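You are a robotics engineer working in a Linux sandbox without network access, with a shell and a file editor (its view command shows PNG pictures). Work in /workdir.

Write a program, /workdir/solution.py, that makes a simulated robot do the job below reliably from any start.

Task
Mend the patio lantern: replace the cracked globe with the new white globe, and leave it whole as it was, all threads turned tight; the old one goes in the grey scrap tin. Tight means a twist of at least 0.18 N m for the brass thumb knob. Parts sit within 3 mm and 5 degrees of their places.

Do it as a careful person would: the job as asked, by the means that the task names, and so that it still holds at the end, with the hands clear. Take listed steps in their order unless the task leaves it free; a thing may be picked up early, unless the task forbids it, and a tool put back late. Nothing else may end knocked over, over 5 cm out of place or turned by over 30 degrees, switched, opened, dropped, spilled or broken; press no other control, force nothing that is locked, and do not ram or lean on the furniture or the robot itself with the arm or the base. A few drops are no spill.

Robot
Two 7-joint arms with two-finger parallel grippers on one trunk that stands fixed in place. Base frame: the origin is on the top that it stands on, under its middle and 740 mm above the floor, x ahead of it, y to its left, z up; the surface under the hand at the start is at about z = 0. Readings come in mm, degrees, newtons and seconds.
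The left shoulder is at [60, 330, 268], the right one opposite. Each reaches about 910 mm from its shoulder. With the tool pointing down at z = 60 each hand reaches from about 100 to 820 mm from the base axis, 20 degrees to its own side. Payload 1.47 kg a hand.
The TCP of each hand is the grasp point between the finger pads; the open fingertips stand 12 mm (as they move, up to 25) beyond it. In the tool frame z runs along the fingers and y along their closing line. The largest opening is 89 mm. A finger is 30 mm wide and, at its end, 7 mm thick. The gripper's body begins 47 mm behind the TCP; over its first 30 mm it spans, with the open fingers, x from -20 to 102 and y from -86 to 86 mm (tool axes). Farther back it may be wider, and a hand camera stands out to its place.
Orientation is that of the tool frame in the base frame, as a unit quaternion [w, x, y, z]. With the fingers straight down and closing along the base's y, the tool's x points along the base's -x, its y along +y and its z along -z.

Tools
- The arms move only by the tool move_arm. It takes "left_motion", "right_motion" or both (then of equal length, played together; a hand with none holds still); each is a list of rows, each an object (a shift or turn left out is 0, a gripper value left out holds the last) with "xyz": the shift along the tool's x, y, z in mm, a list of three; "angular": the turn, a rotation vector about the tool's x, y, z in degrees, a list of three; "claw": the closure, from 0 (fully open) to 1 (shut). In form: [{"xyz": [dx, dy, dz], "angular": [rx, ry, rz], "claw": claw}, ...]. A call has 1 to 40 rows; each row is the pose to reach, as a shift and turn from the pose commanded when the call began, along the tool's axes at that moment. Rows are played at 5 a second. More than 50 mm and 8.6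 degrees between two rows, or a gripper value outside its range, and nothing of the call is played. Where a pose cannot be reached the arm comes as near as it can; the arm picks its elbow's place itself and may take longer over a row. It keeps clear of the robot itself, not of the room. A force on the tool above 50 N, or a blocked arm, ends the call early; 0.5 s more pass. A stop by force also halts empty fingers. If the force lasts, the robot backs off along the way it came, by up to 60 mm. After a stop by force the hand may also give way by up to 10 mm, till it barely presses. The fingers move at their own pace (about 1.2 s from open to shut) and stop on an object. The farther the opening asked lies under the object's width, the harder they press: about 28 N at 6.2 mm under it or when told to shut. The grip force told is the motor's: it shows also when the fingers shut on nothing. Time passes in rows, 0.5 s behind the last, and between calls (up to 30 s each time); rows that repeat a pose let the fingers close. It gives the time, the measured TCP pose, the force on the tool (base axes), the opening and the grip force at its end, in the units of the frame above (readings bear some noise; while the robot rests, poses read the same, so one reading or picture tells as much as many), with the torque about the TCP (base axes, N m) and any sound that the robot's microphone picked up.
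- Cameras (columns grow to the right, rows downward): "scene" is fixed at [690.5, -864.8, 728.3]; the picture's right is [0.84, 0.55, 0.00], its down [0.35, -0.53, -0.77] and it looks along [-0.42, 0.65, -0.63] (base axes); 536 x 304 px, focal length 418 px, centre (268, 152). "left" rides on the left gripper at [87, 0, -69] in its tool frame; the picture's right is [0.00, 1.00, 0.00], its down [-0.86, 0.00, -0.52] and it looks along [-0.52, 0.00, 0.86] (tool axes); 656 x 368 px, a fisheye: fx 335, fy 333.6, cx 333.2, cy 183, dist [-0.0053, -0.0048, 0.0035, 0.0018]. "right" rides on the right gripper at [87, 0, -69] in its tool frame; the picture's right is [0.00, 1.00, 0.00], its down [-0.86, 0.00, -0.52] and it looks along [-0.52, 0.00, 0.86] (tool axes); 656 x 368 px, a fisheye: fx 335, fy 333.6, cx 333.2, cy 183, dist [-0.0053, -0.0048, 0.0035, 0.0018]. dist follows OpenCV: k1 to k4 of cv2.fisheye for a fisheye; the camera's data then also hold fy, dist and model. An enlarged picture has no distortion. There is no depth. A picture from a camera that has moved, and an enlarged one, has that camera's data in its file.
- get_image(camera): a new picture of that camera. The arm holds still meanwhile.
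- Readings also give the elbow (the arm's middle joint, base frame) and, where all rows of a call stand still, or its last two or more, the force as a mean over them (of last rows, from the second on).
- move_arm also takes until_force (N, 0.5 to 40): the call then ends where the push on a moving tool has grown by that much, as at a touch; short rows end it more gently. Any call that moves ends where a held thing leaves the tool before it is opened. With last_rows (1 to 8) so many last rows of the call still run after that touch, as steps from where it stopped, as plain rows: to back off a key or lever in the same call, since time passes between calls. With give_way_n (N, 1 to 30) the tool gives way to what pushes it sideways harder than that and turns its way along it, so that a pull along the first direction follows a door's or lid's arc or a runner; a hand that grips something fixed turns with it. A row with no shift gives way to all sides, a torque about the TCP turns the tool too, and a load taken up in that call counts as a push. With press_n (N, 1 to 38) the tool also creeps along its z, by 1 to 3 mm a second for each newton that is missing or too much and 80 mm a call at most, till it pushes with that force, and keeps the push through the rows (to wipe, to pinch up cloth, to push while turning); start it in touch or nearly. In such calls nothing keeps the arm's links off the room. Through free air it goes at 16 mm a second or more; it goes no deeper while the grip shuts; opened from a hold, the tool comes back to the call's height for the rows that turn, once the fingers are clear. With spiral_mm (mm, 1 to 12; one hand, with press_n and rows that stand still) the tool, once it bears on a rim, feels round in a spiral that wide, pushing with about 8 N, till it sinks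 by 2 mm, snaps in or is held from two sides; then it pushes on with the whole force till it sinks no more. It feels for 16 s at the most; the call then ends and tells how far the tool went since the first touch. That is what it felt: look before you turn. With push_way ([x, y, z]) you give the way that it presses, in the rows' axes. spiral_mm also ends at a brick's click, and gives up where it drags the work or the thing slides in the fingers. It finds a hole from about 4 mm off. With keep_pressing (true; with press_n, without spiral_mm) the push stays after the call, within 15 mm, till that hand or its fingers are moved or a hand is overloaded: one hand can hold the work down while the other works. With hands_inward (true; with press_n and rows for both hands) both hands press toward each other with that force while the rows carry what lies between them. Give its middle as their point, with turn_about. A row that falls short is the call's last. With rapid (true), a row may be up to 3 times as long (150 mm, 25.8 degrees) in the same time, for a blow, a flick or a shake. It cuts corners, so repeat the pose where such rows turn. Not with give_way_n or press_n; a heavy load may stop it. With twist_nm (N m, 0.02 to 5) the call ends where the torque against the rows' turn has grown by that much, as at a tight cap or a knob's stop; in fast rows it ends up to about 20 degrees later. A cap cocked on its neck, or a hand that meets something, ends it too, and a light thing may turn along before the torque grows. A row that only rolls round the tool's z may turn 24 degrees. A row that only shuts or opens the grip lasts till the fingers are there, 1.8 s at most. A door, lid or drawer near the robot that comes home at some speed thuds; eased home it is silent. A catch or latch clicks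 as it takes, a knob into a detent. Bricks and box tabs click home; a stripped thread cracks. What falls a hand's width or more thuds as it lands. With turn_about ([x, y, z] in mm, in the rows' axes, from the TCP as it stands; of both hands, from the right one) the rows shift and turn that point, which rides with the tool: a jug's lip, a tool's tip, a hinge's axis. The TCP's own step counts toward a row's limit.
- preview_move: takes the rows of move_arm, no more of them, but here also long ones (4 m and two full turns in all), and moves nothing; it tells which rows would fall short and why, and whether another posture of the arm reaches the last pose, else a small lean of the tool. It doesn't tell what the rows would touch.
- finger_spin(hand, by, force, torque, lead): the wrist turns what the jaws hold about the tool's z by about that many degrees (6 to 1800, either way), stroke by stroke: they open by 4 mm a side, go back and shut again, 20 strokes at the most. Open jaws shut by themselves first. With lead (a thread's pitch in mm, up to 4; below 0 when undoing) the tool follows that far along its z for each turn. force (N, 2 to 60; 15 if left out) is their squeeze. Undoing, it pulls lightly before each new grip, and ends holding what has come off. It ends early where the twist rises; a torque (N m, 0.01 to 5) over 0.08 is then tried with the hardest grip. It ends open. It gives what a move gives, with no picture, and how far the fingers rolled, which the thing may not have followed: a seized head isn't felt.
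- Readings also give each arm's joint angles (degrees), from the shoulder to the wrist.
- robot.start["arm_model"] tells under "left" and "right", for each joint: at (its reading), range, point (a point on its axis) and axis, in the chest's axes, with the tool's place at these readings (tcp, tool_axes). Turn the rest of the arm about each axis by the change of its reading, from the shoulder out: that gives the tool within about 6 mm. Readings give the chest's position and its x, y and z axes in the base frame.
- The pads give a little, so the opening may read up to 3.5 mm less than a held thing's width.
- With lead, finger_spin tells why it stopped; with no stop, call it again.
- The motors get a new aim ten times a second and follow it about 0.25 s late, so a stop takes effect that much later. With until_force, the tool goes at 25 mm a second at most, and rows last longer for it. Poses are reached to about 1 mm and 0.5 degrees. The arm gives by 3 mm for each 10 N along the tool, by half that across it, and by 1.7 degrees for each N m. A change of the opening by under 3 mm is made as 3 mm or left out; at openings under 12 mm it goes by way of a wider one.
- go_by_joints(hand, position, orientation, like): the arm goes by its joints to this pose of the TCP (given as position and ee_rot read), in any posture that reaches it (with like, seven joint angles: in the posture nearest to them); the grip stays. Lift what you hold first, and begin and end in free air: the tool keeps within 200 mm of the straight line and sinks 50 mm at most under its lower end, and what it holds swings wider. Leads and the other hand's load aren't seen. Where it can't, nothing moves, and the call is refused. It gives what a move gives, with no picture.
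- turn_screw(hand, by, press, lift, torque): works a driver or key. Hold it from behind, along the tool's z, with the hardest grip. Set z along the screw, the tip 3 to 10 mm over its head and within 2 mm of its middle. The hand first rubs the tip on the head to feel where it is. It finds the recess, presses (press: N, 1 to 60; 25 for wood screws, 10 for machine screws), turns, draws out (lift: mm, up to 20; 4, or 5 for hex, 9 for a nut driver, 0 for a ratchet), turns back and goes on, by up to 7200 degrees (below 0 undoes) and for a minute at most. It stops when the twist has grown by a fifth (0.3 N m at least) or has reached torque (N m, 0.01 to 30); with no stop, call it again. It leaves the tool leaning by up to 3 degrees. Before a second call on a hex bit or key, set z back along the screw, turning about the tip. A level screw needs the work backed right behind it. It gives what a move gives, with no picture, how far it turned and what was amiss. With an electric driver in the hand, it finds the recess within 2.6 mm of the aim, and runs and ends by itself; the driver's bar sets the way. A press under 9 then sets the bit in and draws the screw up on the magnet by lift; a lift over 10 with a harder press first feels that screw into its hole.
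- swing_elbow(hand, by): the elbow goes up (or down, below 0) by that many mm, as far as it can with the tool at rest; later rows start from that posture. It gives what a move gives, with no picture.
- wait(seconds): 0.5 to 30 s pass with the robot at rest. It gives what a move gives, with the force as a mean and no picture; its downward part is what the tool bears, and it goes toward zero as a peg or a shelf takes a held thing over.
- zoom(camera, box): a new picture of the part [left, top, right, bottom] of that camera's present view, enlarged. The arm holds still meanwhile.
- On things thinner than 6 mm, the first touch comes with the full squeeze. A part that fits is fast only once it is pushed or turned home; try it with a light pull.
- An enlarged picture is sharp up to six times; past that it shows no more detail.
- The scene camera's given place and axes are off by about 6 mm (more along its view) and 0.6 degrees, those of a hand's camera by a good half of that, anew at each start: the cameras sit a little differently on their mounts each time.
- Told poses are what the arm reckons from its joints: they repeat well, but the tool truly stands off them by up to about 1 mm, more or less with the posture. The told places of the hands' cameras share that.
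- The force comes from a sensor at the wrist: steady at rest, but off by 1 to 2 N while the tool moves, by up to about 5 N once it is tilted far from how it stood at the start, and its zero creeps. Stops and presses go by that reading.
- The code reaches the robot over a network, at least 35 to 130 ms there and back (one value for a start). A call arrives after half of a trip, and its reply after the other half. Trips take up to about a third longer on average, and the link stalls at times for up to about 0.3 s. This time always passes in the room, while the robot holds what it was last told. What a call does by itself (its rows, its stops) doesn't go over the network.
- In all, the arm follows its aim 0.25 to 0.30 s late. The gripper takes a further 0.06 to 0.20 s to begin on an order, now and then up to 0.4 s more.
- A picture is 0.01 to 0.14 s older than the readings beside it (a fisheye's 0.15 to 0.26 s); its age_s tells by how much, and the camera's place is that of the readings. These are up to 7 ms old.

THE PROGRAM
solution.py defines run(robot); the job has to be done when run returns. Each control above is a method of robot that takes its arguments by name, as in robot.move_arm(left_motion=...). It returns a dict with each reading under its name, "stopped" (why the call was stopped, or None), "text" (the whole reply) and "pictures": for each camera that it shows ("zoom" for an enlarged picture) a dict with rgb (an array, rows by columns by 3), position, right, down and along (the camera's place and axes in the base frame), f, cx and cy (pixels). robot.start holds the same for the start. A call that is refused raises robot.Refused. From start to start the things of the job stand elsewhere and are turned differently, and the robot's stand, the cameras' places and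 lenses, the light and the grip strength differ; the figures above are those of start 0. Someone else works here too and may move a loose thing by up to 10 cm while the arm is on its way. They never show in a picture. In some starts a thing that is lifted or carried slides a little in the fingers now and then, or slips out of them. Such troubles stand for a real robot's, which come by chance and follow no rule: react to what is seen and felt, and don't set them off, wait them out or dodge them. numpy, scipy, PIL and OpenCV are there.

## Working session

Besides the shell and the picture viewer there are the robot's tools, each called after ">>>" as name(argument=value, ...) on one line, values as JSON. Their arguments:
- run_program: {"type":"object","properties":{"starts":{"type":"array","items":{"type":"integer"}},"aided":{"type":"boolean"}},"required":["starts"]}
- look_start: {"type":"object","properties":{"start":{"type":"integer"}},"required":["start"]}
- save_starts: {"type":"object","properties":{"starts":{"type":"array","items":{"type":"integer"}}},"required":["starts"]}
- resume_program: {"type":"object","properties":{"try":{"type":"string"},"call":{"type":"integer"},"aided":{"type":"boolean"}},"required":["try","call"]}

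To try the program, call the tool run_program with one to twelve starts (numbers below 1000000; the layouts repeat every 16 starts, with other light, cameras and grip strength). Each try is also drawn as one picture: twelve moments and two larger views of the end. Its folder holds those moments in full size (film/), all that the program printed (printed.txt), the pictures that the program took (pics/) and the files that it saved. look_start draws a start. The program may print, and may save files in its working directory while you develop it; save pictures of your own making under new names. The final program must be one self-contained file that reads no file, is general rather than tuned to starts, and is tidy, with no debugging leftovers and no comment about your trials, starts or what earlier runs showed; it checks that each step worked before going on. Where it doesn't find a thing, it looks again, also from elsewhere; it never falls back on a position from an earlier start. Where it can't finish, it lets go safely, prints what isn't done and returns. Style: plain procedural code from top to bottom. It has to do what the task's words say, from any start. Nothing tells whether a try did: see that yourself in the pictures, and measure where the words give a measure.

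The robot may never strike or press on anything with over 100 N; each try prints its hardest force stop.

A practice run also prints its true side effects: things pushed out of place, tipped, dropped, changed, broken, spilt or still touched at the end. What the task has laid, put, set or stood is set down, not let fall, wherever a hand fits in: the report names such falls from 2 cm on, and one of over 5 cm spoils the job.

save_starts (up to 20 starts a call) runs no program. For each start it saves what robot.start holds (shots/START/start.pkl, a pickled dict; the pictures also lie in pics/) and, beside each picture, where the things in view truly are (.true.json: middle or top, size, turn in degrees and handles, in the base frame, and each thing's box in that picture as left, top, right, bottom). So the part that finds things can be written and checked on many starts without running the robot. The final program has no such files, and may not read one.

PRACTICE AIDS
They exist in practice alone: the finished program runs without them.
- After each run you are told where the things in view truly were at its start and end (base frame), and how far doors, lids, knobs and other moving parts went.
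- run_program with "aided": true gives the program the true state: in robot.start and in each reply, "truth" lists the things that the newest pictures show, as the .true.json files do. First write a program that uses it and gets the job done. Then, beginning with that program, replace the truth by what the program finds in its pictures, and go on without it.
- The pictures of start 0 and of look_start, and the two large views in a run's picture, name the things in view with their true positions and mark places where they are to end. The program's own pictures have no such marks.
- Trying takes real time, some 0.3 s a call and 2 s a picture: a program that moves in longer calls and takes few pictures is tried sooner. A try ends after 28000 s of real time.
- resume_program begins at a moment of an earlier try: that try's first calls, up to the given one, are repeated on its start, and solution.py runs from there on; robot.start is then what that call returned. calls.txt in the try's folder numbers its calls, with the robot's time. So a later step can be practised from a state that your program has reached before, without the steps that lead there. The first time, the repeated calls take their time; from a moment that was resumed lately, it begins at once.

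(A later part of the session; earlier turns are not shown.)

```bash
cd /workdir; cat src/l_recover.py src/m_right.py src/z_run.py
```

```text
# ---------------------------------------------------------------- finding again what was moved or has fallen

STRAY = 130.0    # how far round a place one search goes


def resting_bodies(shape, place, leans):
    return [resting_body(shape, place, leaning(way, lean)[:, 2]) for lean in leans
            for way in np.linspace(0, 360, int(23.5 * np.sin(np.radians(lean))) + 1, endpoint=False)]


def look_over(job, arm, place, height, wrist=0.0):
    """Bring the camera to see a place from a height, as nearly at that wrist angle as is handy."""
    tilts = np.array([tilt_of(arm.aim_rot)] if arm.holds else np.arange(-40.0, 61.0, 10.0))[:, None]
    rots = tool_down(azimuth_of(arm, place) + WRISTS, tilts)
    tcps = place - rots[..., 2] * (height - place[2]) / -rots[..., 2:, 2]
    cost = pose_cost(job, arm, tcps, rots, 89.0, [arm.holds], load_balls(arm))
    cost += (tilts / 40) ** 2 + ((WRISTS - wrist) / 45) ** 2
    best = np.unravel_index(cost.argmin(), cost.shape)
    travel(job, arm, tcps[best], rots[best], None if arm.holds else 89.0)


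def look_round(job, arm, place, height, bodies=None):
    """Views of a place from up to three sides: wide ones, or enlarged ones of some bodies."""
    views = []
    for wrist in (-80, 0, 80) if wrist_of(arm) < 0 else (80, 0, -80):
        with suppress(NoWay):
            look_over(job, arm, place, height, wrist)
            views.append(look_closely(job, arm, bodies, 25) if bodies else look(job, arm))
    return views


def find_tin(job, views, radius, least, cover=()):
    _, foot, way = job.tin
    tins = [("tin", foot, level(heading(way) + angle)) for angle in (range(-90, 90, 6) if radius > 30 else (-4, 0, 4))]
    score, tin = best_guesses(views, tins, radius, 3.0, cover)[0]
    if score > least:
        job.tin = tin
    return score > least


def find_lantern(job, arm, views, radius):
    names = parts_on_lantern(job)
    before = [job.parts[name] for name in names]
    shift, _ = search(views, before, radius, 3.0)
    job.parts.update(zip(names, shifted(before, shift)))
    look_over(job, arm, job.parts["base"][1] + UP * 100, 260 if arm.holds else 195)
    cover = [held_body(job, arm)] if arm.holds else []
    view = look_closely(job, arm, [job.parts[name] for name in names], 16)
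    if measure(job, view, names, 16, cover) or measure(job, view, ["base"], 16, cover):
        return True
    job.parts.update(zip(names, before))
    return False


def fit_loose_part(views, shape, spot, others):
    """How a part rests or leans near a spot, and the share of its outline that shows there."""
    fits = []
    for lean in (*RESTS[shape], *PROPS[shape]):
        _, body = best_guesses(views, resting_bodies(shape, spot, [lean]), 16, 2.0, others)[0]
        place = np.append(middle_of(body)[:2], spot[2])
        ways = heading(body[2]) + (np.arange(-9, 10, 3) if lean % 180 else np.zeros(1))
        turned = [resting_body(shape, place, leaning(way, lean)[:, 2]) for way in ways]
        _, body = best_guesses(views, turned, 5, 1.0, others)[0]
        if lean in RESTS[shape]:
            (resting,), (share,), _ = fit_bodies(views, [body], [(3.0, 0.2, 5.0 if lean % 180 else 0.05)], others)
            fits.append((share + 0.08, resting))
        (propped,), (share,), _ = fit_bodies(views, [body], [(5.0, 5.0, 10.0)], others, reaches=WIDE_REACHES)
        fits.append((share, propped))
    return max(fits, key=lambda fit: fit[0])


def find_part(job, arm, name, views, place):
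    """Search round a place for a loose part in any resting pose, and confirm it from close by."""
    (shape, _, last_axis), last = job.parts[name], middle_of(job.parts[name]) * [1, 1, 0]
    others = bystanders(job, [name])

    def vacant(shifts):
        gap = thing_gap(job, place + shifts + UP * 10, [name, "tin"])
        return (gap > min(bulk(shape)[0], bulk(shape)[1] / 2) - 5) & (beyond(job.room, place + shifts) < 0)

    tried = []
    for _, body in best_guesses(views, resting_bodies(shape, place, RESTS[shape]), STRAY, 3.0, others, vacant):
        spot = middle_of(body) * [1, 1, 0]
        if len(tried) == 3 or any(np.linalg.norm(spot - other) < 25 for other in tried):
            continue
        tried.append(spot)
        job.parts[name] = body
        close = look_round(job, arm, spot + UP * 20, 195, [body])
        share, job.parts[name] = fit_loose_part(close, shape, spot + UP * floor_at(job, spot), others)
        if share > 0.57 and thing_gap(job, middle_of(job.parts[name]), [name, "tin"]) > 0:
            # A globe's ends look alike: its top is where it was last, or the way that it has toppled.
            top = last_axis + UP + (spot - last) / 40
            if shape == "globe" and job.parts[name][2] @ top < 0:
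                job.parts[name] = reversed_body(job.parts[name])
            return True
    job.parts[name] = resting_body(shape, last, UP)
    return False


def in_tin(job, point):
    _, foot, way = job.tin
    return (abs((point - foot) @ np.column_stack([way, np.cross(UP, way)])) < TIN[:2]).all()


def floor_at(job, point):
    return TIN_FLOOR if in_tin(job, point) else 0.0


def is_seated(job, name):
    return name in parts_on_lantern(job) and abs(job.parts[name][1][2] - PARTS[name][1]) < 0.1


def fit_perched_part(views, shape, base, others):
    """How a part is caught on the lantern, and the share of its outline that shows there."""
    bodies = [(shape, base + UP * z, leaning(way, lean)[:, 2]) for z, lean in PERCHES[shape]
              for way in np.linspace(0, 360, min(3 * lean + 1, 12 + lean // 2), endpoint=False)]
    return best_free_fit(views, [body for _, body in best_guesses(views, bodies, 18, 2.0, others)[:4]], others)


def find_on_lantern(job, arm, name):
    """Look for a part on its seat, or else caught on the post, and note it there. Tells whether it shows."""
    shape, seat = PARTS[name]
    below, others = [other for other in parts_on_lantern(job) if other != name], bystanders(job, [name])
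    base = job.parts["base"][1]
    span = [(shape, base + UP * max(seat, POST_TOP - 30), UP), *(job.parts[other] for other in below)]
    views = [look_closely(job, arm, span, 8)]
    score, body = best_guesses(views, [(shape, base + UP * seat, UP)], 3, 1.0, others)[0]
    if score > 0.8:
        (body,), _, _ = fit_bodies(views, [body], [(1.0, 2.0, 2.0)], others)
    else:
        views += look_round(job, arm, base + UP * 120, 260, span)
        share, body = fit_perched_part(views, shape, base, others)
        if share < (0.65 if name == "knob" else 0.42) or apart(body[1], base) > ON_POST:
            return False
    _, foot, axis = body
    straight = lean_of(axis) < 4
    height = seat if straight and abs(foot[2] - seat) < 3.3 else max(foot[2], seat + 1)
    job.parts[name] = shape, np.append(foot[:2], height), UP if straight else axis
    if name == "knob":
        job.risen = height - seat if straight else None
    if straight and not measure(job, views[0], [*below, name], 4):
        raise Mishap("the lantern is not where it was", "base")
    return True


def find_again(job, name):
    """Find the tin or the lantern, from farther up if need be, or a part, farther and farther from where it was."""
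    last = (job.tin[1] if name == "tin" else middle_of(job.parts[name])) * [1, 1, 0]
    if name in ("tin", "base"):
        for height, radius in ((260, STRAY), (380, 300)):
            views = look_round(job, job.active, last, height)
            if find_tin(job, views, radius, 0.55) if name == "tin" else find_lantern(job, job.active, views, radius):
                return
    else:
        if np.linalg.norm(last - job.parts["base"][1]) < 30:
            look_over(job, job.active, job.parts["base"][1] + UP * 100, 230)
            if find_on_lantern(job, job.active, name):
                return
        if name == "knob":
            job.risen = None
        for place in [last, *(last + 170 * n * level(angle) for n in (1, 2, 3) for angle in np.arange(0, 360, 60 / n))]:
            arm = min(job.arms, key=lambda arm: abs(reach_to(arm, place) - 450) + 250 * (arm is not job.worker))
            if place is last or beyond(job.room, place) < 0 and 100 < reach_to(arm, place) < 900 and place[0] > 0:
                take_turn(job, arm)
                if find_part(job, arm, name, look_round(job, arm, place, 260), place):
                    return
    raise Failure("could not find the %s again" % name)

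# ---------------------------------------------------------------- setting things right


def is_handy(job, name):
    """Whether a part needs no help: it is scrapped, or upright on the lantern or where the usual grip gets at it."""
    _, foot, axis = job.parts[name]
    if name == "old globe" and in_tin(job, middle_of(job.parts[name])):
        return True
    arms = job.arms if name.endswith("globe") else [job.worker]
    return lean_of(axis) < 3 and (name in parts_on_lantern(job) or best_grip(job, arms, name, foot)[0] < 9)


def loose_grip(job, arm, name):
    """The best hold of a part as it lies, near its upper end: cost, arm, TCP, rotation and width."""
    shape, foot, axis = job.parts[name]
    inverted = lean_of(axis) > 125
    width, height, depth = BRIM_GRIP if inverted and shape == "hood" else GRIPS[shape][:3]
    pinch, opening = foot + axis * (bulk(shape)[1] - height if inverted else height), min(width + 20, 89)
    if shape == "hood":
        slants = [145.0] if inverted else [-15.0, 0.0, 15.0]
    else:
        slants = [145.0, -125.0] if inverted else np.arange(-95.0, 96.0, 5.0)
    yaws, slants = (angles.ravel() for angles in np.meshgrid(np.arange(0.0, 360.0, 15.0), slants))
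    rots = leaning(heading(axis), lean_of(axis)) @ tool_down(yaws, slants)
    tcps = pinch - depth * rots[..., 2]
    lowest = floor_at(job, foot) + 2 + np.maximum(tip_drop(rots, width), tip_drop(rots, opening))
    raised = np.maximum(lowest - tcps[:, 2], 0)
    tcps += UP * raised[:, None]

    tilts, stands = resting_tilt(shape, slants)
    wrists = wrap(yaw_of(rots) - azimuth_of(arm, pinch))
    skip = [name, "tin"] if in_tin(job, foot) else group_of(job, name)
    cost = pose_cost(job, arm, tcps + UP * np.array([0, 50])[:, None, None], rots, opening, skip).sum(0)
    cost += (raised / 5) ** 4 + (rots[:, 2, 1] / 0.25) ** 2 + (wrists / 150) ** 2 + (tilt_of(rots) / 50) ** 2
    cost += (tilts / np.where(stands & (shape == "hood"), 12, 50)) ** 2 + 7.5 * ~stands + 4 * (arm is not job.worker)
    cost[(abs(tilt_of(rots) - 10) > 55) | (abs(wrists) > 136) | stands & (abs(tilts - np.mean(SWING)) > 46)] = np.inf
    k = cost.argmin()
    return cost[k], arm, tcps[k], rots[k], width


def take_loose(job, name):
    """Pick up a part that has fallen, is caught on the lantern or is hemmed in."""
    cost, arm, tcp, rot, width = min((loose_grip(job, arm, name) for arm in job.arms), key=lambda grip: grip[0])
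    if cost > 3 * BLOCKED:
        raise Failure("there is no way to take the %s as it lies" % name)
    take_turn(job, arm)
    opening, away = min(width + 20, 89), unit(UP - rot[:, 1] * rot[2, 1])
    rise = UP * (POST_TOP + 30 - job.parts[name][1][2]) if name in parts_on_lantern(job) else away * 35
    # The hood's brim fits the fingers only from the side.
    entry = tcp + level(yaw_of(rot)) * (38 if width == BRIM_GRIP[0] else 0)
    travel(job, arm, entry + away * (height_over(job, name, rot, opening) - tcp[2]) / away[2], rot, opening)
    for goal, mm in ((entry + away * 4, 4), (tcp + away * 2, 2)):
        if not move(job, arm, goal, mm=mm, until_force=4):
            raise Mishap("the fingers met something beside the " + name, name)
    settle(job, arm, tcp, rot, tries=2)
    grasp(job, arm, name, width)
    move(job, arm, arm.aim + rise, mm=5, until_force=8)
    check_held(job, arm)


def recover(job, name):
    """Find a thing again. A part that has fallen or sits badly in the hand is stood up, a quarter turn at a time."""
    for _ in range(6):
        if job.active.holds != name:
            if not job.active.holds:
                take_turn(job, job.worker)
            find_again(job, name)
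            if name in ("tin", "base") or is_handy(job, name):
                return
            take_loose(job, name)
        if put_down(job, job.active):
            return
    raise Failure("could not stand the %s up again" % name)


def back_off(job, arm):
    """Rise clear of whatever the hand is at. It opens first, unless it has a loose part."""
    if arm.holds == "knob" and job.risen is not None:
        arm.holds = None
    if not arm.holds:
        set_fingers(job, arm, 89)
    lowest = held_body(job, arm)[1][2] if arm.holds else arm.aim[2] - 15
    clear = 170 if apart(arm.aim, job.parts["base"][1]) < 110 else 45 if arm.holds else 100
    move(job, arm, arm.aim + UP * max(clear - lowest, 0), mm=8, stay=1)
    joints = reading(job, arm, "joint angles")
    if is_flipped(joints) or drift_of(arm, joints[None])[0][0] > 140:
        move(job, arm, np.append(arm.aim[:2], max(arm.aim[2], 330)))
        for lookout in LOOKOUTS:
            with suppress(Mishap):
                return go_by_joints(job, arm, *lookout_pose(arm, *lookout))


def attempt(job, step, *arguments):
    """Run a step; after a mishap clear up what is in doubt and run it again."""
    doubts = []
    for arm in job.arms:
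        arm.balks = []
    for _ in range(10):
        try:
            while doubts:
                recover(job, doubts[0])
                # A part that has fallen off the lantern may have upset the one that is now on top.
                if doubts.pop(0) not in ("tin", *parts_on_lantern(job)):
                    doubts += parts_on_lantern(job)[1:][-1:]
            return step(job, *arguments)
        except Mishap as mishap:
            last, *names = mishap.args
            print("trying again:", last)
            doubts = list(dict.fromkeys(names + doubts))
            back_off(job, job.active)
    raise Failure(last)

# ---------------------------------------------------------------- the job


def fetch(job, name, goal):
    """Pick up a part so that it can be stood at a goal, by way of a free spot if one hold does not serve both places.

    Gives the arm and its rotation at the goal. Only the worker acts at the lantern.
    """
    if job.active.holds:
        return job.active, best_grip(job, [job.active], name, goal)[2][0]
    foot = job.parts[name][1]
    givers, takers = ([job.worker] if place[2] > 30 else job.arms for place in (foot, goal))
    cost, arm, (first, second) = best_grip(job, [job.worker], name, foot, goal)
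    if cost > FAIR and name.endswith("globe"):
        relays = [(best_grip(job, givers, name, foot, spot), best_grip(job, takers, name, spot, goal), spot)
                  for spot in free_spots(job, name, foot, goal)]
        give, take, spot = min(relays, key=lambda relay: relay[0][0] + relay[1][0])
        if give[0] + take[0] < cost - 2:
            take_turn(job, give[1])
            pick(job, give[1], name, give[2][0])
            set_down(job, give[1], spot, give[2][1])
            _, arm, (first, second) = take
    take_turn(job, arm)
    pick(job, arm, name, first)
    return arm, second


def lay_aside(job, name):
    """Take a part off the lantern and stand it on a free spot."""
    arm, base = job.worker, job.parts["base"][1]
    if name == "knob" and job.risen is not None:
        unscrew(job, arm)
    elif name in parts_on_lantern(job):
        foot = job.parts[name][1]
        spots = free_spots(job, name, base)[:10]
        costs = [best_grip(job, [arm], name, foot, spot)[0] + apart(spot, base) / 100 for spot in spots]
        fetch(job, name, spots[np.argmin(costs)])
    if arm.holds:
        put_down(job, arm)


def discard_globe(job):
    """Stand the cracked globe in the tin."""
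    if job.active.holds or not in_tin(job, middle_of(job.parts["old globe"])):
        arm, rot = fetch(job, "old globe", job.tin[1] + UP * TIN_FLOOR)
        travel(job, arm, *carrying_pose(arm, job.tin[1] + UP * 46, rot))
        if not find_tin(job, [look(job, arm)], 20, 0.7, [held_body(job, arm)]):
            raise Mishap("the tin is not where it was", "tin")
        set_down(job, arm, job.tin[1] + UP * TIN_FLOOR, rot)


def put_on(job, last):
    """Seat a part on the lantern, and first any below it that had to come off again."""
    for name in STACK[:STACK.index(last) + 1]:
        if not is_seated(job, name):
            arm, rot = fetch(job, name, job.parts["base"][1] + UP * PARTS[name][1])
            stack(job, arm, rot)
            release(job, arm)
            if not find_on_lantern(job, arm, name) or not is_seated(job, name):
                raise Mishap("the %s is not on its seat" % name, name)


def put_on_knob(job):
    arm = job.worker
    if job.risen is None:
        put_on(job, "hood")
        fetch(job, "knob", job.parts["base"][1] + UP * POST_TOP)
        stack(job, arm, tool_down(azimuth_of(arm, job.parts["base"][1]) + free_swing(job, arm)[1]))
        job.risen = THREAD
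    screw_on(job, arm)
    if not find_on_lantern(job, arm, "knob") or not is_seated(job, "knob"):
        if job.risen is not None:
            unscrew(job, arm)
        raise Mishap("the knob jammed before it was down", "knob")


def withdraw(job, arm):
    """Stand down whatever is in the hand and move clear of the things."""
    with suppress(Mishap, Failure):
        back_off(job, arm)
        if arm.holds:
            put_down(job, arm)
    with suppress(Mishap):
        if arm.holds:
            move(job, arm, arm.aim * [1, 1, 0], mm=4, until_force=3)
            release(job, arm)
        rest(job, arm)


def run(robot):
    job = SimpleNamespace(robot=robot, now=dict(robot.start), active=None, risen=0.0,
                          arms=[make_arm(hand, robot.start) for hand in ("left", "right")])
    steps = [("locate the lantern", calibrate),
             ("unscrew the knob", lay_aside, "knob"),
             ("take off the hood", lay_aside, "hood"),
             ("take off the guard", lay_aside, "guard"),
             ("put the cracked globe in the tin", discard_globe),
             ("put on the new globe", put_on, "new globe"),
             ("put on the guard", put_on, "guard"),
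             ("put on the hood", put_on, "hood"),
             ("tighten the knob", put_on_knob)]
    try:
        survey(job)
        job.active = job.worker = choose_worker(job)
        while steps:
            attempt(job, *steps[0][1:])
            steps.pop(0)
        print("done: the lantern is whole with its new globe, and the cracked one is in the tin")
    except Exception as trouble:    # whatever it is, the hand still has to let go safely
        print("stopped: %s. Not done: %s" % (trouble, "; ".join(step[0] for step in steps)))
    if job.active:
        withdraw(job, job.active)
```

```bash
cd /workdir; cat src/k_knob.py; cat dev/trace.py dev/wrap.py dev/x_slip.py dev/x_upset.py dev/build.sh dev/p9.py dev/p1.py dev/nl.sh
```

```text
# ---------------------------------------------------------------- the thread
# The hand bears down while it turns the knob, so that friction keeps the lantern from turning along.
# job.risen is how many mm the knob stands over its seat, or None while it is off the post.

TIGHT = 0.18


def twist(job, arm):
    """The torque that resists screwing in."""
    return float(reading(job, arm, "wrist_torque")[2] - arm.zero_twist)


def bear(job, arm, force):
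    """Press down with a force and yield to any push from the side."""
    for _ in range(6):
        excess = felt(job, arm) - UP * force
        if abs(excess[2]) < 1.5 + 0.1 * force and np.linalg.norm(excess[:2]) < 1.5 + 0.1 * force:
            return
        move(job, arm, arm.aim + GIVE * np.clip(excess, -12, 12), stay=1)


def screw(job, arm, degrees, step, torque=None):
    """Turn the held knob, inward if positive. Tells whether the torque ended the turn."""
    before = wrist_of(arm)
    roll(job, arm, degrees, step, **({"twist_nm": torque} if torque else {}))
    job.risen = float(np.clip(job.risen - PITCH * (before - wrist_of(arm)) / 360, 0.0, THREAD))
    return "torque" in (job.now["stopped"] or "")


def take_knob(job, arm, wrist, deeper=0.0):
    """Take a new, well centred hold of the knob on the post, with the hand at that wrist angle."""
    if arm.holds:
        arm.holds = None
        set_fingers(job, arm, 50)
    foot = np.append(job.parts["base"][1][:2], PARTS["knob"][1] + job.risen)
    job.parts["knob"] = "knob", foot, UP
    over = grip_pose("knob", foot, tool_down(0.0)) + UP * 14
    if apart(over, arm.aim) > 8 or abs(tilt_of(arm.aim_rot)) > 4:
        hover_over(job, arm, "knob", tool_down(azimuth_of(arm, foot) + wrist), 50.0)
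    else:
        move(job, arm, over, tool_down(yaw_of(arm.aim_rot)), opening=50)
        roll(job, arm, wrist_of(arm) - wrist)
        locate(job, arm, "knob", 8)
    rot = tool_down(azimuth_of(arm, foot) + wrist)
    settle(job, arm, grip_pose("knob", job.parts["knob"][1], rot) - UP * deeper, rot)
    grasp(job, arm, "knob")


def is_attached(job, arm):
    """Pull lightly at the held knob. One that is free is left a little above the post."""
    eased = arm.aim + GIVE * felt(job, arm)
    move(job, arm, eased + UP * 2.2, mm=2, stay=2)
    if felt(job, arm)[2] > -2.5 and move(job, arm, eased + UP * 9, mm=1.5, until_force=3) and felt(job, arm)[2] > -2.5:
        job.risen = None
        return False
    move(job, arm, eased, mm=3)
    return True


def wrench(job, arm, wrist, degrees):
    """Turn the knob with the fingertips pressed on the hood, which leaves the grip all its friction for turning."""
    take_knob(job, arm, wrist, deeper=1.5)
    bear(job, arm, 30)
    for _ in range(round(abs(degrees) / 24)):
        screw(job, arm, np.sign(degrees) * 24, 2.0)
        bear(job, arm, 30)
    bear(job, arm, 0)


def unscrew(job, arm):
    """Undo the knob and end with it in the hand."""
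    low, high, _ = free_swing(job, arm)
    stuck = job.risen < 0.5
    for _ in range(int(4000 / (high - low))):
        if stuck:
            wrench(job, arm, low, -48)
        take_knob(job, arm, low)
        bear(job, arm, 6)
        stuck = screw(job, arm, low - high, 15.0, 0.14) and job.risen < 1.5
        if not is_attached(job, arm):
            return
    raise Failure("the knob does not come off")


def tighten(job, arm, wrist, torque):
    """Turn the knob with the fingertips clear of the hood. Tells whether it resisted with that torque."""
    take_knob(job, arm, wrist, deeper=-1.5)
    bear(job, arm, 12)
    tight = screw(job, arm, 36, 1.5, float(np.clip(torque - twist(job, arm), 0.1, 0.35)))
    bear(job, arm, 0)
    return tight


def screw_on(job, arm):
    """Run the knob down the post and tighten it."""
    low, high, _ = free_swing(job, arm)
    torques = [TIGHT + 0.05, TIGHT + 0.04, TIGHT + 0.02, TIGHT + 0.01]
    for _ in range(int(4000 / (high - low))):
        if not arm.holds or wrist_of(arm) < high - 20:
            take_knob(job, arm, high)
        bear(job, arm, 9)
        snug = screw(job, arm, wrist_of(arm) - low, 12.0, 0.1)
        if not is_attached(job, arm):
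            raise Mishap("the knob did not catch the thread")
        if snug and job.risen < 2:
            tight = tighten(job, arm, high, torques.pop(0))
            wrench(job, arm, high, 24)
            if tight:
                return release(job, arm)
            if not torques:
                break
    raise Failure("the knob does not get tight")

# ---- dev tracing
TN={'base':'lantern base','new globe':'new white globe','old globe':'cracked globe','guard':'wire guard','hood':'lantern hood','knob':'brass thumb knob'}
def f1(v): return '['+' '.join('%.1f'%x for x in np.atleast_1d(v))+']'
def terr(name, body):
    t=TRUTH.get(TN[name])
    if not t: return ''
    h={'base':148,'globe':70,'guard':75,'hood':21,'knob':19}[body[0]]
    return '%s err%s tilt %.1f/%s'%(name,f1(body[1]+body[2]*h/2-t['centre']),np.degrees(np.arccos(np.clip(body[2][2],-1,1))),t.get('tilt'))
def hs(job,arm): return 'p%s F%s T%.2f w%.0f op%.1f'%(f1(reading(job,arm,'position')),f1(felt(job,arm)),twist(job,arm),wrist_of(arm),reading(job,arm,'opening'))
def kn():
    k,b=TRUTH.get('brass thumb knob'),TRUTH.get('lantern base')
    return ' knob%s y%s base%s y%s'%(f1(k['centre']),k['yaw'],f1(b['centre'][:2]),b['yaw']) if k and b else ''
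def traced(name,show):
    f=globals().get(name)
    if f is None: return
    def g(*a,**k):
        job=a[0]
        try: r=f(*a,**k)
        except Exception as e:
            if not getattr(e,'_t',0): print('#%d t%.0f %s RAISED %r'%(job.robot.k,job.now['t'],name,e)); e._t=1
            raise
        s=show(r,*a,**k)
        if s is not None: print('#%d t%.0f %s %s'%(job.robot.k,job.now['t'],name,s))
        return r
    globals()[name]=g
_search=search; LAST={}
def search(*a,**k):
    r=_search(*a,**k); LAST['s']=r; return r
traced('measure',lambda r,job,view,names,*a,**k:'%s s%.2f %s '%(r,LAST['s'][1],f1(LAST['s'][0][:2]))+' '.join(terr(n,job.parts[n]).split(' tilt')[0] for n in dict.fromkeys([names[0],names[-1]])))
traced('measure_grip',lambda r,job,arm,*a,**k:'grip%s '%f1(arm.grip[1])+terr(arm.holds,held_body(job,arm)))
traced('calibrate',lambda r,job:'%s %s %s '%(job.worker.hand,f1(job.worker.mount[:3]),f1(np.degrees(job.worker.mount[3:])))+terr('base',job.parts['base']))
traced('settle',lambda r,job,arm,tcp,*a,**k:f1(reading(job,arm,'position')-tcp) if np.linalg.norm((reading(job,arm,'position')-tcp)*[1,1,.5])>.5 and k.get('tries',3)>1 else None)
traced('grasp',lambda r,job,arm,name,*a:name+' '+hs(job,arm))
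traced('bear',lambda r,job,arm,f:'%s '%f+hs(job,arm) if f else None)
traced('screw',lambda r,job,arm,d,*a,**k:'%s/%.0f %s r%.1f '%(r,d,a[1:],job.risen)+hs(job,arm)+kn())
traced('is_attached',lambda r,job,arm:str(r)+' '+hs(job,arm))
traced('lower',lambda r,job,arm,h:'%s %.1f/%.1f '%(arm.holds,r,h)+hs(job,arm))
def _rc(r,job,arm,tcp,rot,op):
    c=pose_cost(job,arm,np.array([p[0] for p in r]),np.array([p[1] for p in r]),op,[arm.holds],load_balls(arm))
    return 'to%s n%d cost %.1f at %d ends %.1f %.1f'%(f1(tcp),len(r),c.max(),c.argmax(),c[0],c[-1]) if c.max()>max(4,c[0]+1) else None
traced('route',_rc)
traced('go_by_joints',lambda r,job,arm,tcp,rot,j=None:None if j is None else 'off %s like %s drift %.0f'%(f1(arm.aim-tcp),f1(abs(reading(job,arm,'joint angles')-j).max()),drift_of(arm,reading(job,arm,'joint angles')[None])[0][0]))
for _n in ('survey','lay_aside','put_on','discard_globe','unscrew','screw_on','find_again'): traced(_n,lambda r,job,*a:' '.join(x for x in a if isinstance(x,str))+' DONE')
for _n in ('travel','lift','pick','stack','set_down','hover_over','take_knob'): traced(_n,lambda *a,**k:None)
traced('find_on_lantern',lambda r,job,arm,name:'%s %s z%.1f '%(name,r,job.parts[name][1][2])+terr(name,job.parts[name]))
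traced('tighten',lambda r,job,arm,w,t:'%s %.2f'%(r,t)+kn())
traced('find_tin',lambda r,job,*a:'%s s%.2f %s'%(r,LAST['s'][1],f1(job.tin[1])))
traced('fit_loose_part',lambda r,job,*a:None) if 0 else None
_flp=fit_loose_part
def fit_loose_part(*a):
    r=_flp(*a); LAST['f']=r[0]; return r
traced('loose_grip',lambda r,job,arm,name,*a:'%s %s cost %.1f %s tilt %.0f roll %.2f'%(name,arm.hand,r[0],f1(r[2]),tilt_of(r[3]),r[3][2,1]))
traced('take_loose',lambda *a:None)
traced('put_down',lambda r,job,arm:'%s tilt %.0f w%.0f'%(r,tilt_of(arm.aim_rot),wrist_of(arm)))
traced('find_part',lambda r,job,arm,name,*a:'%s sh%.2f %s %s'%(r,LAST.get('f',0),f1(job.parts[name][2]),terr(name,job.parts[name])))
_bg=best_guesses
def best_guesses(views,bodies,radius,*a,**k):
    r=_bg(views,bodies,radius,*a,**k)
    if radius==STRAY and bodies[0][0]!='tin':
        o=[]
        for s,b in r:
            if all(np.linalg.norm(middle_of(b)-m)>25 for _,m in o): o.append((s,middle_of(b)))
        print('   guesses',' '.join('%.2f%s'%(s,f1(m[:2])) for s,m in o[:3]))
    return r

_fpp=fit_perched_part
def fit_perched_part(v,*a):
    r=_fpp(v,*a); print('   perch views %d share %.2f foot %s lean %.0f'%(len(v),r[0],f1(r[1][1]-a[1]),lean_of(r[1][2]))); return r

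# ---- dev harness
import sys, pickle, traceback
np.set_printoptions(precision=1, suppress=True, linewidth=200)
TRUTH = {}
class Wrap:
    def __init__(s, robot):
        s.r = robot; s.Refused = robot.Refused; s.start = robot.start; s.n = 0; s.k = 0; s.last = {}; s.log = []; s.said = set(); s.see(robot.start)
    def see(s, r):
        t = r.get('truth')
        if t:
            for x in (t['things'] if isinstance(t, dict) else t): TRUTH[x['name']] = x
        s.last.update({a: b for a, b in r.items() if a not in ('pictures', 'truth')})
    def __getattr__(s, n):
        f = getattr(s.r, n)
        def g(**k):
            r = f(**k); s.k += 1
            s.see(r)
            if n != 'preview_move':
                s.log.append(dict(call=n, args=k, r={a: b for a, b in r.items() if a != 'pictures'}))
                ex = [l[:170] for l in r['text'].split('\n') if not l.startswith(('left_', 'right_', 'chest', 't:', 'head', 'stops so far', 'picture')) and 'joints allow' not in l and 'as was asked' not in l and 'torque grew' not in l and n != 'swing_elbow' and not (l.startswith('hardest') and l in s.said)]; s.said |= set(ex)
                if ex and n not in ('zoom', 'get_image'): print('   !!', s.k, r.get('t'), ex)
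            for cam, p in (r.get('pictures') or {}).items():
                h = k.get('camera'); z = dict(p); z['truth'] = dict(TRUTH); z['hand'] = h; z['call'] = s.k
                z['rgb'] = cv2.imencode('.png', p['rgb'])[1]
                z['now'] = {a: b for a, b in s.last.items() if a != 'text'}
                pickle.dump(z, open('v%03d_%s.pkl' % (s.n, cam), 'wb')); s.n += 1
            return r
        return g
_run = run
def run(robot):
    sys.stdout = open('log.txt', 'w', buffering=1)
    w = Wrap(robot)
    pickle.dump({a: b for a, b in robot.start.items()}, open('start.pkl', 'wb'))
    try: _run(w)
    except Exception as e: print('CRASH', repr(e), [(f.name, f.lineno) for f in traceback.extract_tb(e.__traceback__) if f.name != 'g'][-4:])
    finally: pickle.dump(w.log, open('calls.pkl', 'wb')); sys.stdout.flush()

# ---- dev: let parts fall over the lantern
DROPS = {}
def let_fall(job, arm, key, count):
    DROPS[key] = DROPS.get(key, 0) + 1
    if DROPS[key] > count: return
    rng = np.random.default_rng(job.robot.k + int(abs(job.robot.start['left_position'][0]) * 10))
    off, tilt = rng.uniform(1, 6), rng.uniform(0, 7)
    _, foot, _ = held_body(job, arm); rot = turn(level(rng.uniform(0, 360)) * tilt) @ arm.aim_rot
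    move(job, arm, np.append(job.parts['base'][1][:2], 156) + level(rng.uniform(0, 360)) * off - rot @ arm.grip[1], rot, stay=1)
    print('SPOILT', *key, 'off %.1f tilt %.1f' % (off, tilt))
    set_fingers(job, arm, min(arm.width + 14, 89)); move(job, arm, arm.aim + UP * 15); set_fingers(job, arm, 0); check_held(job, arm)
_lift = lift
def lift(job, arm):
    high = held_body(job, arm)[1][2] > 30
    _lift(job, arm)
    if high and DROPS.get((arm.holds, 'on'), 0) == 0: let_fall(job, arm, (arm.holds, 'off'), {'guard': 2, 'old globe': 1}.get(arm.holds, 1))
_line_up = line_up
def line_up(job, arm, rot, height, radius):
    if radius == 16: let_fall(job, arm, (arm.holds, 'on'), 1)
    _line_up(job, arm, rot, height, radius)
_find_part = find_part
def find_part(job, *a):
    r = _find_part(job, *a); DROPS['miss'] = 0 if r else DROPS.get('miss', 0) + 1
    if DROPS['miss'] > 4: raise Failure('dev: search cut short')
    return r

# ---- dev: exercise the recovery paths by spoiling the program's own notes and by tipping the hood
_attempt = attempt
def attempt(job, step, *a):
    rng = np.random.default_rng(job.robot.k + int(abs(job.robot.start['left_position'][0]) * 10)); arm = job.worker
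    def away(p, mm):
        for _ in range(200):
            s = level(rng.uniform(0, 360)) * mm
            if beyond(job.room, p + s) < -60 and 230 < reach_to(arm, p + s) < 700 and (p + s)[0] > 120 and thing_gap(job, (p + s) * [1, 1, 0] + UP * 20, parts_on_lantern(job) + ['tin']) > 30: return s
        return s * 0
    def lantern(mm):
        names = parts_on_lantern(job); s = away(job.parts['base'][1], mm); job.parts.update(zip(names, shifted([job.parts[n] for n in names], s))); print('SPOILT lantern', f1(s))
    if step is calibrate:
        s = level(rng.uniform(0, 360)) * 85; job.tin = 'tin', job.tin[1] + s, job.tin[2]; print('SPOILT tin', f1(s))
    if a == ('new globe',): lantern(60)
    if step is put_on_knob:
        s = away(job.parts['knob'][1], 220); job.parts['knob'] = shifted([job.parts['knob']], s)[0]; print('SPOILT knob', f1(s))
    if a == ('hood',) and step is put_on:
        def spoil(job, done):
            if done: return
            done.append(1); name = 'hood'; take_turn(job, arm)
            pick(job, arm, name, best_grip(job, [arm], name, job.parts[name][1])[2][0])
            spots = np.array(free_spots(job, name, arm.aim)); rots = tool_down(azimuth_of(arm, spots)[:, None] + WRISTS, 88)
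            c = pose_cost(job, arm, spots[:, None] + UP * 115 + 0 * rots[..., 2], rots, 89, [name]) + (WRISTS / 150) ** 2; i, j = np.unravel_index(c.argmin(), c.shape)
            if c.min() > 6: print('SPOILT nothing', c.min()); put_down(job, arm); return
            travel(job, arm, spots[i] + UP * 115, rots[i, j])
            job.parts[name] = held_body(job, arm); arm.holds = None; set_fingers(job, arm, 89); print('SPOILT hood')
            raise Mishap('dropped on purpose', name)
        _attempt(job, spoil, [])
    return _attempt(job, step, *a)
#!/bin/sh
# usage: build.sh [extra files appended]
cd /workdir
cat src/*.py "$@" > solution.py
python3 -c "import ast;ast.parse(open('solution.py').read())" && wc -l solution.py
exec(open('/workdir/dev/p1.py').read().split("if __name__")[0])
import inspect
src=open('/workdir/src/m_right.py').read()
for k in (4,11,3,14,0):
    job=mkjob(k); job.worker=choose_worker(job); L=job.parts['base'][1]
    for a in job.arms: a.balks=[]
    job.parts['knob']=('knob',free_spots(job,'knob',L)[0],UP)
    for alt in ('x',):
        exec(src.replace('[145.0 * inverted] if shape == "hood"','([145.0] if inverted else %s) if shape == "hood"'%alt))
        out=[]
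        for way in range(0,360,45):
            job.parts['hood']=('hood',L+UP*144.5,leaning(way,40)[:,2])
            out.append(min(loose_grip(job,a,'hood')[0] for a in job.arms))
        print(k,alt[:8],np.array(out))
exec(open('/workdir/dev/common.py').read())
def mkjob(k):
    V=views_of(sdir(k)); job=job_of(sdir(k)); job.now.update(V[-1].now)
    assert not place_things(job,V[:6])
    for a in job.arms:
        a.aim,a.aim_rot=lookout_pose(a,*LOOKOUTS[-1]); job.now[a.hand+'_joint angles']=natural_joints(a,a.aim[None],a.aim_rot[None])[0][0]
    return job
def desc(g,*feet): return '%s %.1f t%.0f w%s'%(g[1].hand[0],g[0],tilt_of(g[2][0]),[int(round(wrap(yaw_of(r)-azimuth_of(g[1],f)))) for r,f in zip(g[2],feet)])
if __name__=='__main__':
  for k in map(int,sys.argv[1:] or range(16)):
    job=mkjob(k); t0=time.time(); w=job.worker=choose_worker(job); L=job.parts['base'][1]
    out='%2d %s %s'%(k,w.hand[0],[tuple(round(x) for x in free_swing(job,a)) for a in job.arms])
    for n in ('knob','hood','guard'):
        f=job.parts[n][1]; S=free_spots(job,n,f)
        c=[(best_grip(job,[w],n,f,s),s) for s in S[:8]]; g,s=min(c,key=lambda x:x[0][0]+np.linalg.norm((x[1]-f)[:2])/100)
        job.parts[n]=(n,s,UP); out+=' |%s d%.0f %s'%(n[0],np.linalg.norm((s-f)[:2]),desc(g,f,s))
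    f=job.parts['old globe'][1]; T=job.tin[1]+UP*4
    out+=' |old '+desc(best_grip(job,[w],'old globe',f,T),f,T)+' or '+desc(best_grip(job,job.arms,'old globe',T),T)
    job.parts['old globe']=('globe',T,UP); G=job.parts['new globe'][1]
    out+=' |new '+desc(best_grip(job,[w],'new globe',G,f),G,f)+' or '+desc(best_grip(job,job.arms,'new globe',G),G)
    print(out.replace(', ',','),'%.1fs'%(time.time()-t0))
for d in "$@"; do echo "== $d"; grep 'RAISED\|!!\|stopped:\|CRASH\|find_part\|letting\|route\|SPOILT\|perch\|find_on_lantern\|loose_grip\|guesses\|^done\|tighten' $d/log.txt | grep -v 'the push on\|row 1.\]$' | sed -E 's/the commanded pose is now the measured one//; s/ F\[.*//; s/ t[0-9]+ / /; s/([0-9])\.[0-9]([] ])/\1\2/g; s/np.float64//g; s/ knob\[.*//; s/^done.*/done/' | grep -v 'held thing left' | cut -c1-${W:-130}; done
```

```bash
cd /workdir; ls runs | tail -30; cat dev/common.py dev/ed.py; for d in runs/048_*70002* ; do ls $d; cat $d/printed.txt; done
```

```text
036_start5012
037_start5013
038_start5014
039_start5015
040_start5016
041_start5017
042_start5018
043_start5019
044_start5020
045_start5021
046_start5023
047_start5011
048_start120015
048_start333333
048_start5022
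048_start5024
048_start5025
048_start5026
048_start70000
048_start70001
048_start70002
048_start70014
048_start81236
048_start93451
049_start120015
049_start5025
049_start70002
050_start120015
051_start70002
052_start70002
import sys,pickle,glob,os,time; sys.path.insert(0,'/workdir/dev')
for _p in sorted(glob.glob('/workdir/src/*.py')): exec(compile(open(_p).read(),_p,'exec'))
np.set_printoptions(precision=1,suppress=True,linewidth=200)
NAMES={'lantern base':'base','new white globe':'globe','cracked globe':'globe','wire guard':'guard','lantern hood':'hood','brass thumb knob':'knob'}
def load_view(f,mount=None):
    z=pickle.load(open(f,'rb')); z['rgb']=cv2.imdecode(z['rgb'],-1)
    job=SimpleNamespace(now=z['now']); h=z['hand']
    arm=SimpleNamespace(hand=h,mount=np.zeros(6) if mount is None else mount) if h in('left','right') else None
    v=view_from(job,z,arm); v.truth=z['truth']; v.now=z['now']; v.call=z['call']; return v
def views_of(d): return [load_view(f) for f in sorted(glob.glob(d+'/v*.pkl'))]
def job_of(d):
    s=pickle.load(open(d+'/start.pkl','rb'))
    return SimpleNamespace(robot=SimpleNamespace(start=s),now=dict(s),arms=[make_arm(h,s) for h in('left','right')])
def sdir(k): return glob.glob(f'/workdir/runs/01[34]_start{k}')[0]
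def montage(ims,cols,name='/workdir/dev/m.png',size=None):
    size=size or ims[0].shape[1::-1]
    ims=[cv2.resize(i if i.ndim==3 else np.dstack([i]*3),size,interpolation=cv2.INTER_AREA) for i in ims]
    while len(ims)%cols: ims.append(ims[0]*0)
    cv2.imwrite(name,np.vstack([np.hstack(ims[k:k+cols]) for k in range(0,len(ims),cols)])[:,:,::-1])
def sub(f,a,b):
    f='/workdir/'+f; s=open(f).read(); assert a in s,(f,a); open(f,'w').write(s.replace(a,b))
def cut(f,a,b,new):
    f='/workdir/'+f; s=open(f).read(); i=s.index(a); j=s.index(b,i) if b else len(s); open(f,'w').write(s[:i]+new+s[j:])
calls.txt
film
film.png
pics
printed.txt
solution.py
trying again: the guard slipped out
trying again: the new globe does not go onto its seat
trying again: the new globe slipped out
trying again: the knob slipped out
trying again: the fingers met something beside the knob
trying again: the fingers met something beside the knob
trying again: the fingers met something beside the knob
trying again: the fingers met something beside the knob
trying again: the arm was stopped on its way
trying again: the fingers met something beside the knob
trying again: the fingers met something beside the knob
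trying again: the fingers met something beside the knob
trying again: the fingers met something beside the knob
stopped: the fingers met something beside the knob. Not done: tighten the knob
```

```bash
cd /workdir; cat src/d_fit.py
```

```text
# ---------------------------------------------------------------- fitting outlines to pictures
# A body is (shape, foot, axis): the name of its section, the middle of its foot and its axis.

REACHES = (2.5, 1.6, 1.0, 0.6, 0.45, 0.45)    # mm within which an edge is sought, round by round
WIDE_REACHES = (6.0, 5.0, 4.0, *REACHES)


def project(view, points):
    """Pixels of points; those behind the camera get a place outside the picture."""
    v = (points - view.at) @ view.axes
    if view.dist is None:
        scale = 1.0 / np.maximum(v[..., 2], 1e-3)
    else:
        r = np.hypot(v[..., 0], v[..., 1]) + 1e-9
        t = np.arctan2(r, v[..., 2])
        scale = t * np.polyval([*view.dist[::-1], 1.0], t * t) / r
    pixels = v[..., :2] * scale[..., None] * view.focal + view.centre
    return np.where(v[..., 2:] > 1.0, pixels, -1e4)


def in_picture(view, pixels, margin=2):
    rows, cols = view.tone.shape[:2]
    return ((pixels >= margin) & (pixels < [cols - margin, rows - margin])).all(-1)


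def sample(image, pixels):
    """Image values at an array of pixels of any shape."""
    flat = pixels.reshape(-1, 2).astype(np.float32)
    padded = np.resize(flat, (len(flat) // 1024 + 1, 1024, 2))
    values = cv2.remap(image, padded, None, cv2.INTER_LINEAR, borderMode=cv2.BORDER_REPLICATE)
    return values.reshape(-1, *image.shape[2:])[:len(flat)].reshape(pixels.shape[:-1] + image.shape[2:])


@lru_cache
def solid_of(shape):
    """The section as a raster with cells of a quarter millimetre."""
    raster = np.zeros((620, 210), np.uint8)
    for loop in SECTIONS[shape]:
        cv2.fillPoly(raster, [np.round(np.array(loop) * 4 + [0, 4]).astype(np.int32)], 1)
    return raster.astype(bool)


def hidden(view, points, bodies):
    """Which points are covered by one of the bodies or by the fingers of the camera's hand."""
    way = view.at - points
    rays = points[:, None] + unit(way)[:, None] * np.arange(1.0, 150.0, 1.0)[:, None]
    covered = np.zeros(len(points), bool)
    for shape, foot, axis in bodies:
        z = (rays - foot) @ axis
        r = np.sqrt(np.maximum(((rays - foot) ** 2).sum(-1) - z * z, 0.0))
        cells = np.clip(np.round(z * 4 + 4).astype(int), 0, 619), np.minimum(np.round(r * 4).astype(int), 209)
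        covered |= solid_of(shape)[cells].any(1)
    if view.hand:
        rays = (view.at - unit(way)[:, None] * np.arange(40.0, 145.0, 2.0)[:, None] - view.tcp) @ view.rot
        back, out = tip_reach(view.opening) + 2 - rays[..., 2], abs(rays[..., 1]) - view.opening / 2
        inside = (back > 0) & (abs(rays[..., 0]) < 18) & (out > -1.5) & (out < 10 + 0.6 * back)
        covered |= (inside & (np.arange(40.0, 145.0, 2.0) < np.linalg.norm(way, axis=1)[:, None])).any(1)
    return covered


def outline(view, body, others=(), spacing=2.5):
    """Points and tangents, in the body's own frame, of the edges that the view should show."""
    shape, foot, axis = body
    frame = frame_of(axis)
    eye = (view.at - foot) @ frame
    points, tangents, normals = [], [], []
    for loop in map(np.array, SECTIONS[shape]):
        sides = np.roll(loop, -1, 0) - loop
        outward = unit(sides[:, ::-1] * [1.0, -1.0])
        for k, (r, z) in enumerate(loop):
            nr, nz = unit(outward[k] + outward[k - 1])
            if r > 0 and (r, z) not in SMOOTH.get(shape, ()):
                out = level(np.linspace(0, 360, int(2 * np.pi * r / spacing) + 12, endpoint=False))
                points.append(out * r + [0, 0, z])
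                tangents.append(np.cross([0, 0, 1.0], out))
                normals.append(out * nr + [0, 0, nz])
            nr, nz = outward[k]
            count = int(np.hypot(*sides[k]) / spacing)
            cosine = (nr * r + nz * z - nz * eye[2]) / (nr * np.hypot(*eye[:2]) + 1e-9)
            if nr > 0.5 and count and abs(cosine) < 1:
                rz = loop[k] + np.outer((np.arange(count) + 0.5) / count, sides[k])
                for sign in (-1, 1):
                    out = level(heading(eye) + sign * np.degrees(np.arccos(cosine)))
                    points.append(np.outer(rz[:, 0], out) + np.outer(rz[:, 1], [0, 0, 1]))
                    tangents.append(np.tile(unit(out * sides[k, 0] + [0, 0, sides[k, 1]]), (count, 1)))
                    normals.append(np.tile(out * nr + [0, 0, nz], (count, 1)))
    points, tangents, normals = map(np.vstack, (points, tangents, normals))
    keep = ~hidden(view, foot + (points + 0.5 * normals) @ frame.T, [body, *others])
    return points[keep], tangents[keep]


def edge_normals(view, points, tangents):
    """Pixels of edge points and the edges' normals in the picture."""
    pixels = project(view, points)
    along = unit(project(view, points + 0.2 * tangents) - pixels)
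    return pixels, along[..., ::-1] * [1.0, -1.0]


def nearest_edges(view, pixels, normals, reach):
    """Offset along each normal to the clearest edge within reach pixels, and its contrast."""
    steps = np.arange(-np.ceil(reach) - 1, np.ceil(reach) + 1.1, 0.5)
    across = pixels[:, None] + normals[:, None] * steps[:, None]
    along = normals[:, None, ::-1] * [1.5, -1.5]
    tones = sum(sample(view.tone, across + k * along) for k in (-1, 0, 1)) / 3
    contrast = np.linalg.norm(tones[:, 2:] - tones[:, :-2], axis=-1)
    before, peak, after = contrast[:, :-2], contrast[:, 1:-1], contrast[:, 2:]
    steps = steps[2:-2]
    merit = np.where((peak >= before) & (peak >= after), np.sqrt(peak) * np.exp(-(steps / reach) ** 2), 0.0)
    best = np.arange(len(pixels)), merit.argmax(1)
    shift = 0.25 * (after[best] - before[best]) / (2 * peak[best] - before[best] - after[best] + 1e-9)
    found = (merit[best] > 0) & in_picture(view, pixels, 4)
    return steps[best[1]] + np.clip(shift, -0.25, 0.25), np.where(found, peak[best], 0.0)


def pixel_scale(view, point):
    """Pixels per millimetre at a point."""
    return view.focal[0] / np.linalg.norm(point - view.at)


def remount(view, change):
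    """Shift (first three) and turn (last three, radians) a hand camera in its tool frame."""
    view.at = view.at + view.rot @ change[:3]
    view.axes = Rotation.from_rotvec(view.rot @ change[3:]).as_matrix() @ view.axes


def fit_bodies(views, bodies, slack, others=(), mount_slack=None, reaches=REACHES):
    """Move the bodies till their outlines lie on the pictures' edges.

    slack is how far each may plausibly be off: (sideways mm, upward mm, lean degrees).
    With mount_slack (mm, degrees) the camera's place on the hand is fitted too.
    Returns the bodies, the share of each outline that has an edge, and the camera's change.
    """
    bodies = list(bodies)
    spread = [[s[0], s[0], s[1], np.radians(s[2]), np.radians(s[2])] for s in slack]
    mm, degrees = mount_slack or (1e-6, 1e-6)
    prior = 1.0 / np.concatenate([*spread, [mm] * 3, [np.radians(degrees)] * 3]) ** 2
    total = np.zeros(len(prior))
    for round_, reach in enumerate(reaches):
        if round_ in (0, 2, 5) and round_ < len(reaches) - 1:
            edges = [[outline(v, b, [*others, *(o for o in bodies if o is not b)], 1.5) for b in bodies] for v in views]
        normal, pull = np.diag(prior), -prior * total
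        hits, seen = np.zeros(len(bodies)), np.zeros(len(bodies))
        for view, view_edges in zip(views, edges):
            for k, ((_, foot, axis), (local, tangents)) in enumerate(zip(bodies, view_edges)):
                frame = frame_of(axis)
                points = foot + local @ frame.T
                pixels, normals = edge_normals(view, points, tangents @ frame.T)
                inside = in_picture(view, pixels, 4)
                if inside.sum() < 5:
                    continue
                points, pixels, normals = points[inside], pixels[inside], normals[inside]
                scale = pixel_scale(view, points.mean(0))
                window = max(reach * scale, 1.5)
                offset, contrast = nearest_edges(view, pixels, normals, window)
                nudged = project(view, points + 0.1 * np.eye(3)[:, None])
                slope = 10 * ((nudged - pixels) * normals).sum(-1).T
                jacobian = np.zeros((len(points), len(prior)))
                jacobian[:, 5 * k:5 * k + 3] = slope
                jacobian[:, 5 * k + 3:5 * k + 5] = np.cross(points - foot, slope) @ frame[:, :2]
                if mount_slack:
                    jacobian[:, -6:] = -np.hstack([slope @ view.rot, np.cross(points - view.at, slope) @ view.rot])
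                weight = np.minimum(contrast / CLEAR_EDGE, 1.0) ** 2 / (1 + (2 * offset / window) ** 2) ** 2
                weight = weight / (0.5 * window) ** 2
                normal += jacobian.T @ (jacobian * weight[:, None])
                pull += jacobian.T @ (offset * weight)
                hits[k] += ((contrast > 0.4 * CLEAR_EDGE) & (abs(offset) < max(0.4 * scale, 1.0))).sum()
                seen[k] += len(points)
        step = np.linalg.solve(normal, pull)
        total += step
        for k, (shape, foot, axis) in enumerate(bodies):
            lean = frame_of(axis)[:, :2] @ step[5 * k + 3:5 * k + 5]
            bodies[k] = shape, foot + step[5 * k:5 * k + 3], unit(axis + np.cross(lean, axis))
        if mount_slack:
            for view in views:
                remount(view, step[-6:])
    return bodies, hits / np.maximum(seen, 30), total[-6:]


def world_edges(view, body, others):
    """Points and tangents of a body's edges in the base frame. The tin's axis is its long way."""
    shape, foot, axis = body
    if shape != "tin":
        points, tangents = outline(view, body, others, 4.0)
        return foot + points @ frame_of(axis).T, tangents @ frame_of(axis).T
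    ways = [(axis * TIN[0], np.cross(UP, axis) * TIN[1]), (np.cross(UP, axis) * TIN[1], axis * TIN[0])]
    edges = [(foot + UP * TIN[2] + s * out + f * along, unit(along))
             for along, out in ways for s in (-1, 1) for f in np.linspace(-0.8, 0.8, 25)]
    points, tangents = map(np.array, zip(*edges))
    keep = ~hidden(view, points, others)
    return points[keep], tangents[keep]


def edge_map(view, blur):
    """Strength and direction of the picture's edges, spread over blur pixels."""
    gx, gy = (cv2.Sobel(view.tone, -1, *order, scale=0.125) for order in ((1, 0), (0, 1)))
    spread = cv2.GaussianBlur(np.dstack([(gx * gx - gy * gy).sum(-1), (2 * gx * gy).sum(-1)]), (0, 0), blur)
    return spread * np.float32(np.sqrt(1 + 2 * blur ** 2))


def search(views, bodies, radius, step, others=(), allowed=None):
    """The level shift that lays the bodies' outlines best on edges, and its score from 0 to 1."""
    span = np.arange(-radius, radius + 0.1, step)
    shifts = np.stack(np.meshgrid(span, span, [0.0]), -1).reshape(-1, 3)
    shifts = shifts[np.linalg.norm(shifts, axis=1) <= radius]
    total, seen, whole = np.zeros(len(shifts)), np.zeros(len(shifts)), 0
    for view in views:
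        edges = [world_edges(view, body, [*others, *(o for o in bodies if o is not body)]) for body in bodies]
        points, tangents = map(np.vstack, zip(*edges))
        if len(points) == 0:
            continue
        nx, ny = edge_normals(view, points, tangents)[1].T
        pixels = project(view, points + shifts[:, None])
        found = sample(edge_map(view, max(0.4 * step * pixel_scale(view, points.mean(0)), 0.6)), pixels)
        across = np.sqrt(np.maximum(found[..., 0] * (nx * nx - ny * ny) + found[..., 1] * 2 * nx * ny, 0.0))
        inside = in_picture(view, pixels, 6)
        total += (np.tanh(across / CLEAR_EDGE) * inside).sum(1)
        seen += inside.sum(1)
        whole += len(points)
    score = total / np.maximum(seen, 0.6 * whole + 1) * (allowed(shifts) if allowed else 1.0)
    return shifts[score.argmax()], float(score.max())


def shifted(bodies, shift):
    return [(shape, foot + shift, axis) for shape, foot, axis in bodies]


def best_guesses(views, bodies, radius, step, others, allowed=None):
    """The bodies, each shifted to where it matches the views best, with their scores; the best comes first."""
    found = [(search(views, [body], radius, step, others, allowed), body) for body in bodies]
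    return sorted(((score, shifted([body], shift)[0]) for (shift, score), body in found), key=lambda guess: -guess[0])


def best_free_fit(views, guesses, others):
    """Fit rough guesses of a body, free to move and lean. Gives the best share of its outline, and that body."""
    fits = []
    for body in guesses:
        for _ in range(2):
            (body,), (share,), _ = fit_bodies(views, [body], [(4.0, 4.0, 6.0)], others, reaches=WIDE_REACHES)
            fits.append((share, body))
    return max(fits, key=lambda fit: fit[0])
```

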